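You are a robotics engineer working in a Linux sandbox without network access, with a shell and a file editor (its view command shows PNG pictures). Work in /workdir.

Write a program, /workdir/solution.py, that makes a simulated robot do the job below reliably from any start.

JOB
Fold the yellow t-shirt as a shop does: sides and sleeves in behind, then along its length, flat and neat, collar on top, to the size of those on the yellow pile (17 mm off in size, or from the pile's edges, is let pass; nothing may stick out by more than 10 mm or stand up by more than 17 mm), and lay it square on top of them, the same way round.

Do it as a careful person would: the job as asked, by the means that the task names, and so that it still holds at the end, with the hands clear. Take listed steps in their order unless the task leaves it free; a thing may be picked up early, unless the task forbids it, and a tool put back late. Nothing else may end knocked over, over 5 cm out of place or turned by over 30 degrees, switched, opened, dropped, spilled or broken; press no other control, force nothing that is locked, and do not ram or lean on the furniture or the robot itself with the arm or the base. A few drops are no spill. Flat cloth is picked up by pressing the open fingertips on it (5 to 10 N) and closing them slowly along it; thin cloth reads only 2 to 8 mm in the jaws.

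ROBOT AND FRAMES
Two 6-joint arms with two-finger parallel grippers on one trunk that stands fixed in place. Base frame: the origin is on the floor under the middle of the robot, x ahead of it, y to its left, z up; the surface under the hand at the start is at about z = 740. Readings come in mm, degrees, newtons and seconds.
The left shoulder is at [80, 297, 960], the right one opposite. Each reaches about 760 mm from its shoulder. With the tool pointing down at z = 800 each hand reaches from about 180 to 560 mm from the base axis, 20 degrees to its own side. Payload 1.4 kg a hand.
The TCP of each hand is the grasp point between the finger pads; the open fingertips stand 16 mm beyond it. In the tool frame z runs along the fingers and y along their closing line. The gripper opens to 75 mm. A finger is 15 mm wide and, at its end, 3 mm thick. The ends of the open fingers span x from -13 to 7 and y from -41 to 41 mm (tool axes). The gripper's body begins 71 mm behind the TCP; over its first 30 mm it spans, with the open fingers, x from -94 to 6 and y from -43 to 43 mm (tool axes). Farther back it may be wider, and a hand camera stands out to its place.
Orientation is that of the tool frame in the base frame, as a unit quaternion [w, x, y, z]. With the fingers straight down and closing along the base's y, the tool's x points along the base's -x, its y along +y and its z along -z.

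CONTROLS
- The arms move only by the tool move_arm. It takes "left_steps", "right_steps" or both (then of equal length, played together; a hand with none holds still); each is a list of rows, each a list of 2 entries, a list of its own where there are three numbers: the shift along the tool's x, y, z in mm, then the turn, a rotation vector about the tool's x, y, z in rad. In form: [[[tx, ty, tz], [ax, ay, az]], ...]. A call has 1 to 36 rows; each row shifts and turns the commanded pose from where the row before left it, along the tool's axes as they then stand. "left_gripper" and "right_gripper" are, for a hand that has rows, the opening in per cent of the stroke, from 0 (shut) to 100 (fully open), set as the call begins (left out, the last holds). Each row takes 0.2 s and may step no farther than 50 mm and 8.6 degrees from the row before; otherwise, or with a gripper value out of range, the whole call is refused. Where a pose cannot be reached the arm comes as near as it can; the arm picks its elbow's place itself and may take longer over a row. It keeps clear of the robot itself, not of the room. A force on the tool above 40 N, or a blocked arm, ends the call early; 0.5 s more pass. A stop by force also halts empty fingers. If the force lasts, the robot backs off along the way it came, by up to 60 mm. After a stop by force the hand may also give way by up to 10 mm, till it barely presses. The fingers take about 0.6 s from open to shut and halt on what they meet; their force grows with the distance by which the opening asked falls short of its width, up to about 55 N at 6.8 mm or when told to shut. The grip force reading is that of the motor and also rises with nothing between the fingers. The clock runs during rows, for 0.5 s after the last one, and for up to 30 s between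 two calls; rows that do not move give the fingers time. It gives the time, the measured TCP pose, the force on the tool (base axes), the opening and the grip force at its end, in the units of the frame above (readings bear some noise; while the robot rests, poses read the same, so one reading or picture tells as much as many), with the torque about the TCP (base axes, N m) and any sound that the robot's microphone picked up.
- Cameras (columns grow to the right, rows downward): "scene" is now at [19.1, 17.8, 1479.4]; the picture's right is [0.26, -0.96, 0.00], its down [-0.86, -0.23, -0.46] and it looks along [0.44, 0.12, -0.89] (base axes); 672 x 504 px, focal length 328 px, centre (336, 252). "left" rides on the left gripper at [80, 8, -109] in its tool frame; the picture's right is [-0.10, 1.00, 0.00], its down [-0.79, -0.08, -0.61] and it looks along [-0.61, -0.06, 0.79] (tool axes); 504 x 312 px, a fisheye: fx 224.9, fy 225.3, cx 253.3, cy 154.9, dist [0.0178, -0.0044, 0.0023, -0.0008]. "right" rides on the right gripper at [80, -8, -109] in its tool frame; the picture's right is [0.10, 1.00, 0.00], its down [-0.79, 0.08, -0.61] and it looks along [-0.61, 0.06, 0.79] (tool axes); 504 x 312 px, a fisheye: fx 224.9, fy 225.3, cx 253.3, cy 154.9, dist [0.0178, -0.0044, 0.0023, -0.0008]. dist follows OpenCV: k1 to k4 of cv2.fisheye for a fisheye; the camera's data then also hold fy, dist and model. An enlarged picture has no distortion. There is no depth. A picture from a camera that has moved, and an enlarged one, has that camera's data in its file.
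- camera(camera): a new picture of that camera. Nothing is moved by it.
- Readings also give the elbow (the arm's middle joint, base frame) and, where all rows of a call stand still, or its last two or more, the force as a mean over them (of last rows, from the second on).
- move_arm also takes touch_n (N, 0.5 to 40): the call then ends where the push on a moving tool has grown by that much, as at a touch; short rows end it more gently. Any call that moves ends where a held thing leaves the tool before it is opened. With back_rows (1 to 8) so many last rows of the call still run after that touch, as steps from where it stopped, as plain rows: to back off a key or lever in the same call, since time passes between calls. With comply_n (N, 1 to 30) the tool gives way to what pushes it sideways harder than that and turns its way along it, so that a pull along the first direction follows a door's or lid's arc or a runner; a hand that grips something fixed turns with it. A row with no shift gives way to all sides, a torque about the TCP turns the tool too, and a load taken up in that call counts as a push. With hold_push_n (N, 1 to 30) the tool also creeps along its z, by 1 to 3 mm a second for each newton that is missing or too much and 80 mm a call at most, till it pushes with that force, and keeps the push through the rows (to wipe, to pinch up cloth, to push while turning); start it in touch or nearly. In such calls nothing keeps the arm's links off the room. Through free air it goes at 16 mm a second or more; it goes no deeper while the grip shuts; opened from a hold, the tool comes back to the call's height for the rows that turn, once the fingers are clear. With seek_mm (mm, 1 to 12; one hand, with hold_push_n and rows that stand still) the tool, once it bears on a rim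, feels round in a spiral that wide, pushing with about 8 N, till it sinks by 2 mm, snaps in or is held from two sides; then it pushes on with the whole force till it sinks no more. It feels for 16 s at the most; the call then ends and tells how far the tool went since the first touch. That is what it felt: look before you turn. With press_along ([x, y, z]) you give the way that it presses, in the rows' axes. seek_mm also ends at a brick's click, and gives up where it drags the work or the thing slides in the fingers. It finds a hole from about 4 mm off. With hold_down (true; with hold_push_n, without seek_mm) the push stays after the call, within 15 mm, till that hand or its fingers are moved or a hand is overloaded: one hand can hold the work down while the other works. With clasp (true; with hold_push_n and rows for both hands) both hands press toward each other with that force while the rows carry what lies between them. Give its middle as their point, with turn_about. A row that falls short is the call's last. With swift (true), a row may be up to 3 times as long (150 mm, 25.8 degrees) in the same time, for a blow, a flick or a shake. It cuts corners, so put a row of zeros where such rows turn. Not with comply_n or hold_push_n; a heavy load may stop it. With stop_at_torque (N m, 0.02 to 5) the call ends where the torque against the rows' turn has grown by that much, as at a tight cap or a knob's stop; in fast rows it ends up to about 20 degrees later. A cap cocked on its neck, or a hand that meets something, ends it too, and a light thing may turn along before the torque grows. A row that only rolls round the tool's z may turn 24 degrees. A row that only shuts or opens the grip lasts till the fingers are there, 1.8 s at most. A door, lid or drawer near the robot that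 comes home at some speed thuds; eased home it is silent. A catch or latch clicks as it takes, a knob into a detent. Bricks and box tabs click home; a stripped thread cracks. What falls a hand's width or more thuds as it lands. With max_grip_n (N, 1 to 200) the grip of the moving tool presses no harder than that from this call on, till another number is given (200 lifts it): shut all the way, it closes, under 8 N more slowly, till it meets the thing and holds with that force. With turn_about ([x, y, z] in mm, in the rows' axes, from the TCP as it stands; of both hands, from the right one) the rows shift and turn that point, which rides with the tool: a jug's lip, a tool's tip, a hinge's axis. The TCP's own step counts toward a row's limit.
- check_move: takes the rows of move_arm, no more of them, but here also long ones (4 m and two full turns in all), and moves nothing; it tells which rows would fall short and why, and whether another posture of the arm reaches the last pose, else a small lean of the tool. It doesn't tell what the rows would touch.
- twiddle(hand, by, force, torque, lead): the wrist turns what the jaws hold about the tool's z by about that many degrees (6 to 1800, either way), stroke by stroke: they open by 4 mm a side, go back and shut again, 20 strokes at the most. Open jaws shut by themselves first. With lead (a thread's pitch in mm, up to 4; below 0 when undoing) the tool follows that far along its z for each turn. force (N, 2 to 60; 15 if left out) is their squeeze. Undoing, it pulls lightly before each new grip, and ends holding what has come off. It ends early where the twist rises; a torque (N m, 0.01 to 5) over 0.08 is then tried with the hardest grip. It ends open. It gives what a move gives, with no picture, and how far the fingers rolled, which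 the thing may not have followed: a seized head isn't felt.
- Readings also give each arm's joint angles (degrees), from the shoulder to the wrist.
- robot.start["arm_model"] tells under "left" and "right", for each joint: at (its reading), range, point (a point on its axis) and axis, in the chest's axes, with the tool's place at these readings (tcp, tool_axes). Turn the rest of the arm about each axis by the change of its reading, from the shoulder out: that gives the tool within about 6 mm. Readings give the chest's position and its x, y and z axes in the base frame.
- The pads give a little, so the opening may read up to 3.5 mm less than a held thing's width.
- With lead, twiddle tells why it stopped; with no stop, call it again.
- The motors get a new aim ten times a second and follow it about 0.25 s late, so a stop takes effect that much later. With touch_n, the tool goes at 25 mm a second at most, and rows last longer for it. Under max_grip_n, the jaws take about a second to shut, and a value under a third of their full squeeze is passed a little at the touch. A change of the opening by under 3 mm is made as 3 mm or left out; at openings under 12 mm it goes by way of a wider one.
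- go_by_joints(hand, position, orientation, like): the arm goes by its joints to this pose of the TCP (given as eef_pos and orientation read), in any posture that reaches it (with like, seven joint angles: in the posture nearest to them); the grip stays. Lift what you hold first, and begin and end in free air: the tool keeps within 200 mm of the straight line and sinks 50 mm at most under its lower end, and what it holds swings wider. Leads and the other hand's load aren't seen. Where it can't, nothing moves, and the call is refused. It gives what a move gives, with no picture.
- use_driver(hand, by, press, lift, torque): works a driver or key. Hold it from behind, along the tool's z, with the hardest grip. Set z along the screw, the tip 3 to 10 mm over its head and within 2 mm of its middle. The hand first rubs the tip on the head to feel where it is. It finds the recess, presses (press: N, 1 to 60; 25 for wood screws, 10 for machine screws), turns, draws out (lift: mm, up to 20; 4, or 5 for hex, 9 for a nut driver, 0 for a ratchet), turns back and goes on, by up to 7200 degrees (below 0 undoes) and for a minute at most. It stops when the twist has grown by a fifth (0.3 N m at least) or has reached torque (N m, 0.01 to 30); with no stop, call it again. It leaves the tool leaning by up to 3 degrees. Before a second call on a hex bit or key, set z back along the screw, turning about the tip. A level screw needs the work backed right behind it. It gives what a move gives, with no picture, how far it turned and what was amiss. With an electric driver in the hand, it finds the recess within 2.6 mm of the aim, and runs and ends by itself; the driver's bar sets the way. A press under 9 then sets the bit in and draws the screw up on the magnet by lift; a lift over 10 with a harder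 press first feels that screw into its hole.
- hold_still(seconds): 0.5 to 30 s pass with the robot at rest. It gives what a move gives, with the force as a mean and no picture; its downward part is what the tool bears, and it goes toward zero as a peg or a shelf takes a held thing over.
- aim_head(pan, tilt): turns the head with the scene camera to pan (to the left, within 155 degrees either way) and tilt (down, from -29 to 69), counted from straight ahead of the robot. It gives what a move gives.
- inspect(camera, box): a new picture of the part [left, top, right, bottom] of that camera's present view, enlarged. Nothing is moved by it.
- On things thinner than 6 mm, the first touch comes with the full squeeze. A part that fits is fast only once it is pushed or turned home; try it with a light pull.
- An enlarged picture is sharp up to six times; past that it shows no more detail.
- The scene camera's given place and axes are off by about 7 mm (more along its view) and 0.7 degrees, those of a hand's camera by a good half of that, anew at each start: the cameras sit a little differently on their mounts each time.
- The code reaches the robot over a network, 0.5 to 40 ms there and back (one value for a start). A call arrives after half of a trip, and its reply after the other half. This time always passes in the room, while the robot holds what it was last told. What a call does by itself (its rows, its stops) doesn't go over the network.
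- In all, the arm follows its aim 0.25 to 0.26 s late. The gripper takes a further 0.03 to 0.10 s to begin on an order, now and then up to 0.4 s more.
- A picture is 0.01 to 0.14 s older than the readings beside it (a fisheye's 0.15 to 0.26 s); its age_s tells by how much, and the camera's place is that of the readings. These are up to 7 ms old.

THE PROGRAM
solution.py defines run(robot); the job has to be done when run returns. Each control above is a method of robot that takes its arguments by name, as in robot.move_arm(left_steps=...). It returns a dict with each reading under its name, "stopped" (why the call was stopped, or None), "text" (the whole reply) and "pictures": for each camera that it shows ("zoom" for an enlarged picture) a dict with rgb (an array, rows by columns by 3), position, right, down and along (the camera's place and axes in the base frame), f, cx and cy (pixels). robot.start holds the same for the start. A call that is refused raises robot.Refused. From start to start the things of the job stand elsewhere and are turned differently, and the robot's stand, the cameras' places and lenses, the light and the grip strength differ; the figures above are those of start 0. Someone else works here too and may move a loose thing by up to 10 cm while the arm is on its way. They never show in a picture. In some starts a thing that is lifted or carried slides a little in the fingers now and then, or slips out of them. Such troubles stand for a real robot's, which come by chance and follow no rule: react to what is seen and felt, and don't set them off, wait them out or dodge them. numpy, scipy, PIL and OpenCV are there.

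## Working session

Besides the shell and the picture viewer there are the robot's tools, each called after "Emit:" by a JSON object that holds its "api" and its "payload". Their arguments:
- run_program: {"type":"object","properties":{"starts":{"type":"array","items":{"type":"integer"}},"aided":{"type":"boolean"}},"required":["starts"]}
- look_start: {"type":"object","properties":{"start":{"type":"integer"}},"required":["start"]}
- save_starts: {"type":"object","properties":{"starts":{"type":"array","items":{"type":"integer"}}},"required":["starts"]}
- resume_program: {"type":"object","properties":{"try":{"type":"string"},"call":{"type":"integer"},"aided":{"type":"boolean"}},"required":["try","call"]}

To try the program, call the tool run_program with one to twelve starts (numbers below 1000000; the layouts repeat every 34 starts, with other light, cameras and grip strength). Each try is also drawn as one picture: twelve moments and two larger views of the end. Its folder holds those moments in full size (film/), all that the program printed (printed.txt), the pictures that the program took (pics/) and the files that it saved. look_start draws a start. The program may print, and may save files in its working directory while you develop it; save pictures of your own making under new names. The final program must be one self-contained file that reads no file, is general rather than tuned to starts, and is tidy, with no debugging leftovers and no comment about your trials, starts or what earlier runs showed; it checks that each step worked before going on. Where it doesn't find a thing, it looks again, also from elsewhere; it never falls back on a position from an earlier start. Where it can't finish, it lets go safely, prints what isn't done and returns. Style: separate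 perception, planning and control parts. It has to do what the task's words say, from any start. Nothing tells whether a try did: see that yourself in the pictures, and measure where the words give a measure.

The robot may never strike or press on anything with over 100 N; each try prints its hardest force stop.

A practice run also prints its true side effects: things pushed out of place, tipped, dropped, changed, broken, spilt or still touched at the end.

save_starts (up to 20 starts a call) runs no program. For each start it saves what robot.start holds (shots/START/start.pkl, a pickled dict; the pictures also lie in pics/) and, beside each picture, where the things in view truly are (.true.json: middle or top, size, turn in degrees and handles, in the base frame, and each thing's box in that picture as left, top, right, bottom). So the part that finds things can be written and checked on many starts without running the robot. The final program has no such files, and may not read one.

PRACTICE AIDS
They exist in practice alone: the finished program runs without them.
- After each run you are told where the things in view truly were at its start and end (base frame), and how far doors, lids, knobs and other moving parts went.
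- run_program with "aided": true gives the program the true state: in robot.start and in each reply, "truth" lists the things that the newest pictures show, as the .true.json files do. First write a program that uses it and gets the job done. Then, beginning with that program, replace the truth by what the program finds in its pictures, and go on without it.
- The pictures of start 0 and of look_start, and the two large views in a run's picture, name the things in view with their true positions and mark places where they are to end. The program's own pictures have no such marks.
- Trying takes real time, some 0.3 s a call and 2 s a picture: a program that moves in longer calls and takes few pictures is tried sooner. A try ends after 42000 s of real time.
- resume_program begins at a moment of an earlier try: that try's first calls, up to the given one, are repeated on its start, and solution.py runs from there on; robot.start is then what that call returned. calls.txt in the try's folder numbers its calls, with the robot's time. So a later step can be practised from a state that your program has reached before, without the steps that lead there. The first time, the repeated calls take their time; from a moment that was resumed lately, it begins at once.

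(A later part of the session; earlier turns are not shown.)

```bash
cd /workdir/dev; cat t37.py; cat fake.py; cat tops.py; cat zs.py
```

```text
exec(open('/workdir/solution.py').read())
import json
piles={11:(409,-442,-17),24:(532,-420,-20)}
for s in range(34):
    t=json.load(open(f'/workdir/shots/{s}/pics/000_scene.true.json'))['things']
    f=[x for x in t if 'folded' in x['name']]
    if f: f=max(f,key=lambda x:x['centre'][2]); piles[s]=(*f['centre'][:2],f['yaw']+90)
base=np.array([60,-300.])
def back(T,g,delta,D):
    r=np.array(g)-(112,0); L=(r@r+6400)/np.linalg.norm(r); beta=bearing(r)
    hand,a=T.at(*g),T.angle
    for _ in range(20):
        hand=hand-D/20*direction(a+beta+delta); a-=np.degrees(np.sin(np.radians(delta))*D/20/L)
    return Frame(hand-Frame((0,0),a).at(*g),a)
def gap(S,T):
    a=along_outline(rect(S,0,225),8); l=T.local(a)-(112,0); d=np.abs(l)-(114,94); return np.where(d.max(1)<0,d.max(1),np.linalg.norm(np.maximum(d,0),axis=1)).min()
if __name__=='__main__':
  for s,(x,y,a) in sorted(piles.items(),key=lambda p:p[1][0]):
    T=centred((x,y),a,225); out=f'{s:2d} {x:4.0f} {y:5.0f} {a:4.0f} '
    K=centred((420,25),22,225)
    for g,deltas in (((50,-52),(0,-20)),((172,-52),(0,20))):
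      for delta in deltas:
        for D in range(150,500,5):
            S=back(T,g,delta,D)
            if gap(S,T)>12: break
        u=pull_point(K,S,-52); c=S.at(112,0)
        out+=f'| D{D} c({c[0]:4.0f},{c[1]:5.0f}) a{S.angle:4.0f} u{u:4.0f} R{np.linalg.norm(S.at(u,-52)-base):4.0f}/{np.linalg.norm(S.at(g[0],-65)-base):4.0f} x{rect(S,0,225)[:,0].min():4.0f}'
    print(out)
"""dry run: perfect arms, still pictures"""
import sys,os,pickle,json,numpy as np
os.makedirs('/tmp/fake_start'+sys.argv[1],exist_ok=True); os.chdir('/tmp/fake_start'+sys.argv[1]); open('log.txt','w')
exec(open('/workdir/solution.py').read())
s=int(sys.argv[1])%34
class R:
    class Refused(Exception): pass
    def __init__(self):
        self.start=pickle.load(open(f'/workdir/shots/{s}/start.pkl','rb')); self.r=dict(self.start); self.r['stopped']=None
        self.r['truth']=json.load(open(f'/workdir/shots/{s}/pics/000_scene.true.json'))['things']
        self.C={h:Chain(self.start,h) for h in HANDS}; self.q={h:self.C[h].zero.copy() for h in HANDS}; self.cmd={h:(self.C[h].tcp,self.C[h].tool) for h in HANDS}
    def aim_head(self,**k): return self.r
    def hold_still(self,**k): return self.r
    def camera(self,camera): return self.r
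    def inspect(self,camera,box): return dict(self.r,pictures={'zoom':self.r['pictures']['scene']})
    def move_arm(self,**k):
        self.n=getattr(self,"n",0)+1
        for h in HANDS:
            if h+'_steps' not in k: continue
            assert len(k[h+'_steps'])<=36
            for sh,tu in k[h+'_steps']:
                assert np.linalg.norm(sh)<=50 and np.linalg.norm(tu)<=.15
                p,T=self.cmd[h]; self.cmd[h]=p,T=p+T@sh,T@Rot.from_rotvec(tu).as_matrix()
                for _ in range(4):
                    a,A,pts,ax=self.C[h].forward(self.q[h]); Jm=np.vstack([cross(ax,a-pts).T,ax.T*100])
                    self.q[h]=self.q[h]+np.linalg.solve(Jm.T@Jm+np.eye(6),Jm.T@np.r_[p-a,100*Rot.from_matrix(T@A.T).as_rotvec()])
            a,A,_,_=self.C[h].forward(self.q[h]); d=np.degrees(self.q[h])
            self.r[h+'_joint angles']=[d[0],d[1],0,*d[2:]]; self.r[h+'_eef_pos']=a; x=Rot.from_matrix(A).as_quat(); self.r[h+'_orientation']=[x[3],*x[:3]]
            if h+'_gripper' in k: self.r[h+'_opening']=max(k[h+'_gripper']*.75,2.5)
            n=len(k[h+'_steps'])
        self.r['t']+=n*.2+.5
        return dict(self.r)
FRICTION=FRICTION*0
Arm.learn_place=lambda *a,**k:True; Arm.learn_fingers=lambda *a,**k:None

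_n=[0]; _S=Shape
class Shape:
    share=1.;strain=0.
    def __init__(self,edge,frame,outline): self.frame=frame
    def at(self,u,v): return self.frame.at(u,v)
def side_edge(view,mask,frame,side,r): u=np.arange(*r,dtype=float); return u,np.full(len(u),90.*side)
def square_up(view,mask,frame,length): _n[0]=length; return frame
def end_edge(view,mask,frame,end,r): v=np.arange(*r,dtype=float); return v,np.full(len(v),float(_n[0]) if end>0 else 0.)
def fit_box(view,mask,frame): return frame,229,189
View.blob=lambda self,near,z=None: self.grid.fill(near)>0
_r=R(); _t=_r.r['truth']; _Q=[centred(_t[1]['centre'][:2],_t[1]['yaw']+90,229) if len(_t)>1 else centred((409,-442),-17,229)]
find_pile=lambda view,other:(_Q[0],1.0)
Job.press=lambda self,goals,*a,**k: self.m.glide([goals])
follow_edges=lambda view,mask,model,guess,*a:(guess,1.0)
class Print:
    def __init__(self,*a): pass
    def find(self,camera,guess,z): return guess,1.0
os.environ["FAKE"]="1"
run(_r); print('t',_r.r['t'])
import sys,glob,os,numpy as np,cv2
from viz import sheet
from PIL import Image
# tops.py RUN names(comma) width [starts]
runs=sorted(glob.glob(f'/workdir/runs/{sys.argv[1]}_start*'),key=lambda p:int(p.split('start')[-1].split('_')[0]))
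if len(sys.argv)>4: runs=[r for r in runs if r.split('start')[-1] in sys.argv[4].split(',')]
names=sys.argv[2].split(','); w=int(sys.argv[3]); ims=[]
runs=[r for r in runs if any(os.path.exists(f'{r}/top_{n}.png') for n in names)]
for r in runs:
    for n in names:
        f=f'{r}/top_{n}.png'
        i=np.array(Image.open(f).convert('RGB')) if os.path.exists(f) else np.zeros((560,560,3),np.uint8)
        i=cv2.resize(i,(w,int(w*i.shape[0]/i.shape[1])),interpolation=cv2.INTER_AREA); cv2.putText(i,r.split('start')[-1]+':'+n,(3,14),0,.5,(255,255,255),2); cv2.putText(i,r.split('start')[-1]+':'+n,(3,14),0,.5,(0,0,0),1); ims.append(i)
cols=max(1,1700//w//len(names))*len(names)
sheet(ims,'/tmp/a.png',cols)
import sys,glob,numpy as np,cv2
from viz import sheet
from PIL import Image
# zs.py RUN starts indices width cols [pattern]
ims=[];w=int(sys.argv[4]);pat=sys.argv[6] if len(sys.argv)>6 else 'pics/*zoom.png'
for s in sys.argv[2].split(','):
    fs=sorted(glob.glob(f'/workdir/runs/{sys.argv[1]}_start{s}*/{pat}'))
    for k in sys.argv[3].split(','):
        i=np.array(Image.open(fs[int(k)]).convert('RGB')); i=cv2.resize(i,(w,w*i.shape[0]//i.shape[1]),interpolation=cv2.INTER_AREA)
        cv2.putText(i,f'{s}:{k}',(3,14),0,.5,(255,255,255),2); cv2.putText(i,f'{s}:{k}',(3,14),0,.5,(0,0,0),1); ims.append(i)
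sheet(ims,'/tmp/a.png',int(sys.argv[5]))
```

```bash
cd /workdir/dev; python3 t37.py; grep -A60 "^5:" ../runs/024_start10/log.txt | cut -c1-260
```

```text
14  275  -351    3 | D310 c( 501, -140) a   3 u 137 R 481/ 394 x 384| D295 c( 452, -140) a  39 u  82 R 414/ 392 x 306| D310 c(  30, -161) a   3 u  45 R 126/  85 x -87| D300 c(  76, -153) a -34 u  62 R 143/  67 x -70
26  308  -332   14 | D310 c( 490,  -81) a  14 u 134 R 495/ 410 x 358| D295 c( 442,  -91) a  50 u  58 R 410/ 410 x 297| D310 c(  31, -192) a  14 u  45 R  91/  75 x-100| D300 c(  74, -175) a -23 u  48 R 120/  61 x -65
 7  309  -401  -27 | D310 c( 611, -331) a -27 u 159 R 577/ 470 x 468| D295 c( 568, -307) a   9 u 124 R 531/ 464 x 443| D310 c( 192, -114) a -27 u  71 R 174/ 186 x  49| D300 c( 236, -129) a -64 u 129 R 190/ 169 x 101
21  310  -425  -20 | D310 c( 601, -319) a -20 u 152 R 566/ 464 x 463| D295 c( 556, -300) a  16 u 117 R 518/ 461 x 422| D310 c( 159, -154) a -20 u  60 R 119/ 148 x  21| D300 c( 204, -164) a -57 u 116 R 146/ 132 x  64
28  313  -513    6 | D310 c( 528, -290) a   6 u 122 R 485/ 418 x 407| D295 c( 479, -293) a  42 u  84 R 436/ 425 x 333| D310 c(  58, -336) a   6 u  45 R 113/ 114 x -63| D300 c( 104, -325) a -31 u  88 R  58/ 128 x -41
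10  317  -292   30 | D310 c( 423,   -1) a  30 u  58 R 410/ 402 x 278| D295 c( 379,  -23) a  66 u  45 R 391/ 403 x 247| D310 c(  12, -234) a  30 u  45 R  81/  54 x-132| D300 c(  49, -206) a  -7 u  45 R  97/  47 x -73
13  319  -362   -2 | D310 c( 563, -171) a  -2 u 150 R 544/ 444 x 448| D295 c( 514, -167) a  34 u 104 R 484/ 442 x 368| D310 c(  91, -151) a  -2 u  45 R 106/ 121 x -24| D300 c( 138, -147) a -39 u  82 R 133/ 106 x  -9
33  321  -425  -24 | D310 c( 619, -339) a -24 u 156 R 587/ 481 x 478| D295 c( 575, -317) a  12 u 122 R 539/ 477 x 446| D310 c( 189, -144) a -24 u  73 R 144/ 173 x  48| D300 c( 233, -158) a -61 u 126 R 171/ 157 x  96
 6  324  -461   28 | D310 c( 440, -174) a  28 u  90 R 391/ 358 x 296| D295 c( 395, -194) a  64 u  45 R 354/ 367 x 262| D310 c(  21, -392) a  28 u  45 R 185/ 129 x-122| D300 c(  59, -365) a  -9 u  61 R 124/ 147 x -66
22  328  -383    3 | D310 c( 554, -172) a   3 u 143 R 533/ 440 x 437| D295 c( 505, -172) a  39 u  97 R 473/ 440 x 359| D310 c(  83, -193) a   3 u  45 R  66/  98 x -34| D300 c( 129, -185) a -34 u  80 R  91/  87 x -17
29  337  -453   -1 | D310 c( 577, -258) a  -1 u 138 R 543/ 455 x 464| D295 c( 529, -255) a  35 u 100 R 489/ 457 x 383| D310 c( 106, -246) a  -1 u  45 R  22/ 105 x  -8| D300 c( 152, -241) a -38 u  95 R  54/ 104 x   6
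25  354  -352  -14 | D310 c( 632, -216) a -14 u 160 R 607/ 498 x 501| D295 c( 585, -202) a  22 u 125 R 560/ 493 x 446| D310 c( 175,  -98) a -14 u  45 R 172/ 201 x  44| D300 c( 221, -104) a -51 u 111 R 203/ 184 x  77
15  363  -464   18 | D310 c( 527, -201) a  18 u 119 R 492/ 428 x 391| D295 c( 480, -214) a  54 u  73 R 440/ 436 x 337| D310 c(  77, -343) a  18 u  45 R 118/ 128 x -59| D300 c( 119, -324) a -19 u  78 R  63/ 141 x -17
23  363  -329    2 | D310 c( 593, -122) a   2 u 160 R 597/ 486 x 478| D295 c( 544, -121) a  38 u 112 R 534/ 484 x 398| D310 c( 121, -134) a   2 u  45 R 111/ 161 x   6| D300 c( 167, -127) a -35 u  79 R 157/ 147 x  21
31  364  -472   26 | D310 c( 490, -189) a  26 u 105 R 450/ 403 x 348| D295 c( 445, -208) a  62 u  51 R 402/ 413 x 309| D310 c(  64, -392) a  26 u  45 R 172/ 152 x -78| D300 c( 103, -367) a -11 u  71 R 111/ 168 x -25
12  365  -348  -20 | D310 c( 656, -242) a -20 u 160 R 623/ 516 x 518| D295 c( 611, -223) a  16 u 132 R 585/ 509 x 477| D310 c( 214,  -77) a -20 u  50 R 210/ 235 x  76| D300 c( 259,  -87) a -57 u 129 R 237/ 218 x 119
 0  367  -370   20 | D310 c( 522, -102) a  20 u 130 R 520/ 441 x 384| D295 c( 475, -116) a  56 u  69 R 450/ 445 x 334| D310 c(  77, -260) a  20 u  45 R  42/  96 x -61| D300 c( 118, -239) a -17 u  64 R  26/  99 x -16
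 9  368  -305   12 | D310 c( 558,  -61) a  12 u 160 R 590/ 480 x 429| D295 c( 510,  -69) a  48 u  98 R 514/ 479 x 365| D310 c(  96, -155) a  12 u  45 R  82/ 143 x -33| D300 c( 140, -140) a -25 u  59 R 135/ 131 x  -1
 3  370  -378    6 | D310 c( 585, -155) a   6 u 149 R 575/ 476 x 464| D295 c( 536, -158) a  42 u 102 R 513/ 477 x 390| D310 c( 115, -201) a   6 u  45 R  41/ 128 x  -6| D300 c( 161, -190) a -31 u  83 R  94/ 121 x  16
 5  370  -526  -18 | D310 c( 657, -410) a -18 u 148 R 638/ 540 x 521| D295 c( 611, -392) a  18 u 117 R 589/ 541 x 475| D310 c( 209, -260) a -18 u  87 R 110/ 191 x  74| D300 c( 255, -269) a -55 u 126 R 161/ 185 x 113
17  371  -486   28 | D310 c( 487, -199) a  28 u 102 R 445/ 403 x 343| D295 c( 442, -219) a  64 u  48 R 401/ 414 x 309| D310 c(  68, -417) a  28 u  45 R 196/ 173 x -75| D300 c( 106, -390) a  -9 u  72 R 136/ 190 x -19
 1  373  -417    1 | D310 c( 607, -214) a   1 u 147 R 583/ 486 x 493| D295 c( 558, -212) a  37 u 106 R 526/ 487 x 411| D310 c( 135, -218) a   1 u  45 R  30/ 137 x  21| D300 c( 181, -212) a -36 u  95 R  95/ 131 x  35
19  380  -452  -28 | D310 c( 683, -387) a -28 u 160 R 659/ 550 x 540| D295 c( 641, -362) a   8 u 129 R 615/ 546 x 517| D310 c( 268, -163) a -28 u 103 R 200/ 236 x 125| D300 c( 311, -179) a -65 u 148 R 229/ 222 x 178
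 8  395  -349    0 | D310 c( 632, -150) a   0 u 160 R 628/ 517 x 520| D295 c( 583, -147) a  36 u 119 R 571/ 515 x 437| D310 c( 160, -146) a   0 u  45 R 107/ 183 x  48| D300 c( 206, -140) a -37 u  95 R 163/ 171 x  60
18  396  -285    4 | D310 c( 619,  -70) a   4 u 160 R 637/ 526 x 500| D295 c( 570,  -71) a  40 u 125 R 588/ 523 x 423| D310 c( 148,  -99) a   4 u  45 R 147/ 207 x  29| D300 c( 193,  -90) a -33 u  75 R 200/ 193 x  48
 2  404  -302  -13 | D310 c( 680, -161) a -13 u 160 R 659/ 552 x 549| D295 c( 633, -148) a  23 u 140 R 629/ 546 x 493| D310 c( 221,  -51) a -13 u  45 R 229/ 267 x  91| D300 c( 267,  -56) a -50 u 124 R 267/ 251 x 123
27  406  -446    0 | D310 c( 643, -247) a   0 u 148 R 619/ 521 x 531| D295 c( 594, -244) a  36 u 111 R 564/ 523 x 448| D310 c( 171, -243) a   0 u  52 R  52/ 171 x  59| D300 c( 217, -237) a -37 u 105 R 123/ 168 x  71
11  409  -442  -17 | D310 c( 694, -321) a -17 u 160 R 670/ 559 x 559| D295 c( 648, -304) a  19 u 126 R 620/ 557 x 511| D310 c( 244, -179) a -17 u  85 R 163/ 226 x 109| D300 c( 290, -187) a -54 u 133 R 210/ 214 x 147
 4  422  -376   16 | D310 c( 595, -119) a  16 u 147 R 600/ 504 x 461| D295 c( 547, -130) a  52 u  97 R 535/ 507 x 404| D310 c( 140, -246) a  16 u  45 R  33/ 156 x   7| D300 c( 183, -227) a -21 u  81 R  84/ 157 x  45
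32  452  -307  -12 | D310 c( 725, -161) a -12 u 160 R 706/ 598 x 596| D295 c( 678, -149) a  24 u 145 R 680/ 592 x 537| D310 c( 265,  -60) a -12 u  47 R 241/ 299 x 135| D300 c( 311,  -64) a -49 u 143 R 293/ 283 x 166
16  479  -476   14 | D310 c( 661, -225) a  14 u 140 R 641/ 556 x 529| D295 c( 613, -235) a  50 u 103 R 587/ 563 x 468| D310 c( 202, -336) a  14 u  55 R 141/ 232 x  71| D300 c( 245, -319) a -23 u 101 R 167/ 239 x 106
30  484  -344  -20 | D310 c( 775, -238) a -20 u 160 R 742/ 635 x 637| D295 c( 730, -219) a  16 u 147 R 720/ 628 x 596| D310 c( 333,  -73) a -20 u 113 R 312/ 340 x 195| D300 c( 378,  -83) a -57 u 160 R 335/ 324 x 238
20  526  -349  -16 | D310 c( 809, -223) a -16 u 160 R 781/ 672 x 675| D295 c( 763, -207) a  20 u 149 R 757/ 667 x 625| D310 c( 356,  -89) a -16 u 118 R 329/ 361 x 223| D300 c( 402,  -96) a -53 u 160 R 356/ 347 x 259
24  532  -420  -20 | D310 c( 823, -314) a -20 u 160 R 794/ 684 x 685| D295 c( 778, -295) a  16 u 143 R 763/ 680 x 644| D310 c( 381, -149) a -20 u 127 R 331/ 362 x 243| D300 c( 426, -159) a -57 u 160 R 356/ 349 x 286
5: at [305.8  -8.7] 19.4 shift [18.   5.9] -1.5 left [92. 92. 95. 94. 95. 94. 92. 93. 94.] right [-86. -97. -93. -93. -94. -94. -94. -94. -93.] end 237 [225. 229. 232. 238. 228. 221. 216. 221. 228. 223.]
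  TRUTH top 785 own [[431, 124, 749], [441, 36, 755], [433, 89, 757], [439, 63, 744]] neck [501, 78, 742] corners [[272, 74, 752], [339, -93, 754], [539, -16, 749], [460, 135, 761]]
  SLAB [317, -292, 771] 30 tilt 0
  SLAB [323, -287, 750] 27 tilt 0
PILE [ 325.1 -295.7] 29.1 share 0.99
  right sees: change [-7.3 -0.2 -3.6] [-0.7  0.7  1. ] share 0.51 n 197 surprise 8
[press 2] t=155.8 real=5033 gap=358
    r tip=[378.  -62.3 744.2] e=[-8.4  0.5 -1.1] h/l/t=20/7/14 F=[0.2 0.4 9.3] o=53.9
[shut] t=158.0 real=5226 gap=349
    r tip=[376.9 -49.8 742.1] e=[ 3.5 -0.8  1.6] h/l/t=18/8/13 F=[-1.  -2.9  9.1] o=6.3
  got [ 53.4 -62.4] edge -93.0 at 58.05411594707356
  drag at 58 got 53 span 341 turn 10
[over] t=160.7 real=5426 gap=431
    r tip=[ 325.1 -186.4  837.7] e=[-6.  -2.8 -2.3] h/l/t=22/13/25 F=[ 2.5  0.4 -0.5] o=6.1
  TRUTH top 874 own [[378, -42, 748], [394, -124, 766], [383, -76, 753], [388, -104, 745]] neck [442, -107, 742] corners [[224, -94, 768], [292, -215, 851], [457, -160, 742], [409, -30, 754]]
  SLAB [317, -292, 771] 30 tilt 0
  SLAB [323, -287, 750] 27 tilt 0
  TRAIL [11.   4.4] -4.2 share 0.75
[high] t=163.0 real=5600 gap=506
    r tip=[ 301.4 -328.8  837. ] e=[ 0.  -3.2 -3. ] h/l/t=27/13/29 F=[-1.8  2.3 -0.3] o=6.1
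  TRUTH top 873 own [[320, -148, 754], [355, -221, 805], [338, -178, 797], [341, -196, 787]] neck [401, -191, 766] corners [[184, -239, 787], [288, -362, 848], [450, -277, 786], [350, -126, 779]]
  SLAB [317, -292, 771] 30 tilt 0
  SLAB [323, -287, 750] 27 tilt 0
  PRINT b [33.6 34.6] 7.1 score 0.77 grip in it [ 40.3 -42.7]
[near] t=164.4 real=5722 gap=527
    r tip=[ 298.8 -361.7  809.6] e=[ 2.8 -3.5 -6.4] h/l/t=29/15/39 F=[-3.   2.3  0.1] o=6.1
  TRUTH top 842 own [[310, -161, 779], [352, -247, 804], [334, -203, 799], [338, -220, 787]] neck [404, -204, 778] corners [[181, -262, 792], [289, -396, 815], [455, -289, 787], [337, -144, 786]]
  SLAB [317, -292, 771] 30 tilt 0
  SLAB [323, -287, 750] 27 tilt 0
  PRINT c [16.8  9.8] 3.1 score 0.81 grip in it [ 41.8 -50.6]
[laid] t=165.6 real=5809 gap=528
    r tip=[ 299.1 -376.   798.4] e=[ 5.7 -5.1  0.4] h/l/t=30/16/38 F=[-1.7  2.3  0.6] o=6.1
  TRUTH top 831 own [[308, -172, 786], [351, -259, 804], [332, -216, 799], [336, -231, 787]] neck [403, -214, 783] corners [[179, -276, 795], [289, -410, 804], [456, -297, 787], [336, -156, 792]]
  SLAB [317, -292, 771] 30 tilt 0
  SLAB [323, -287, 750] 27 tilt 0
  PRINT d [10.4 -2.6] 1.0 score 0.83 grip in it [ 43.6 -53.6]
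  TRUTH top 819 own [[308, -172, 785], [351, -259, 803], [332, -215, 799], [336, -231, 787]] neck [403, -214, 783] corners [[178, -276, 793], [285, -416, 795], [456, -298, 786], [335, -156, 790]]
  SLAB [317, -292, 771] 30 tilt 0
  SLAB [323, -287, 750] 27 tilt 0
  PRINT end [11.  1.] -2.3 score 0.85
[end] t=183.8 real=5997 gap=443
    l tip=[149.7 536.4 999.4] e=[-0.3 -3.6 -0.6] h/l/t=71/9/-0 F=[-0.5  1.2 -1.9] o=68.3
    r tip=[  91.  -542.6 1010.6] e=[ 1.  -2.6 10.6] h/l/t=-82/12/-0 F=[-0.1 -2.   1.4] o=74.6
```

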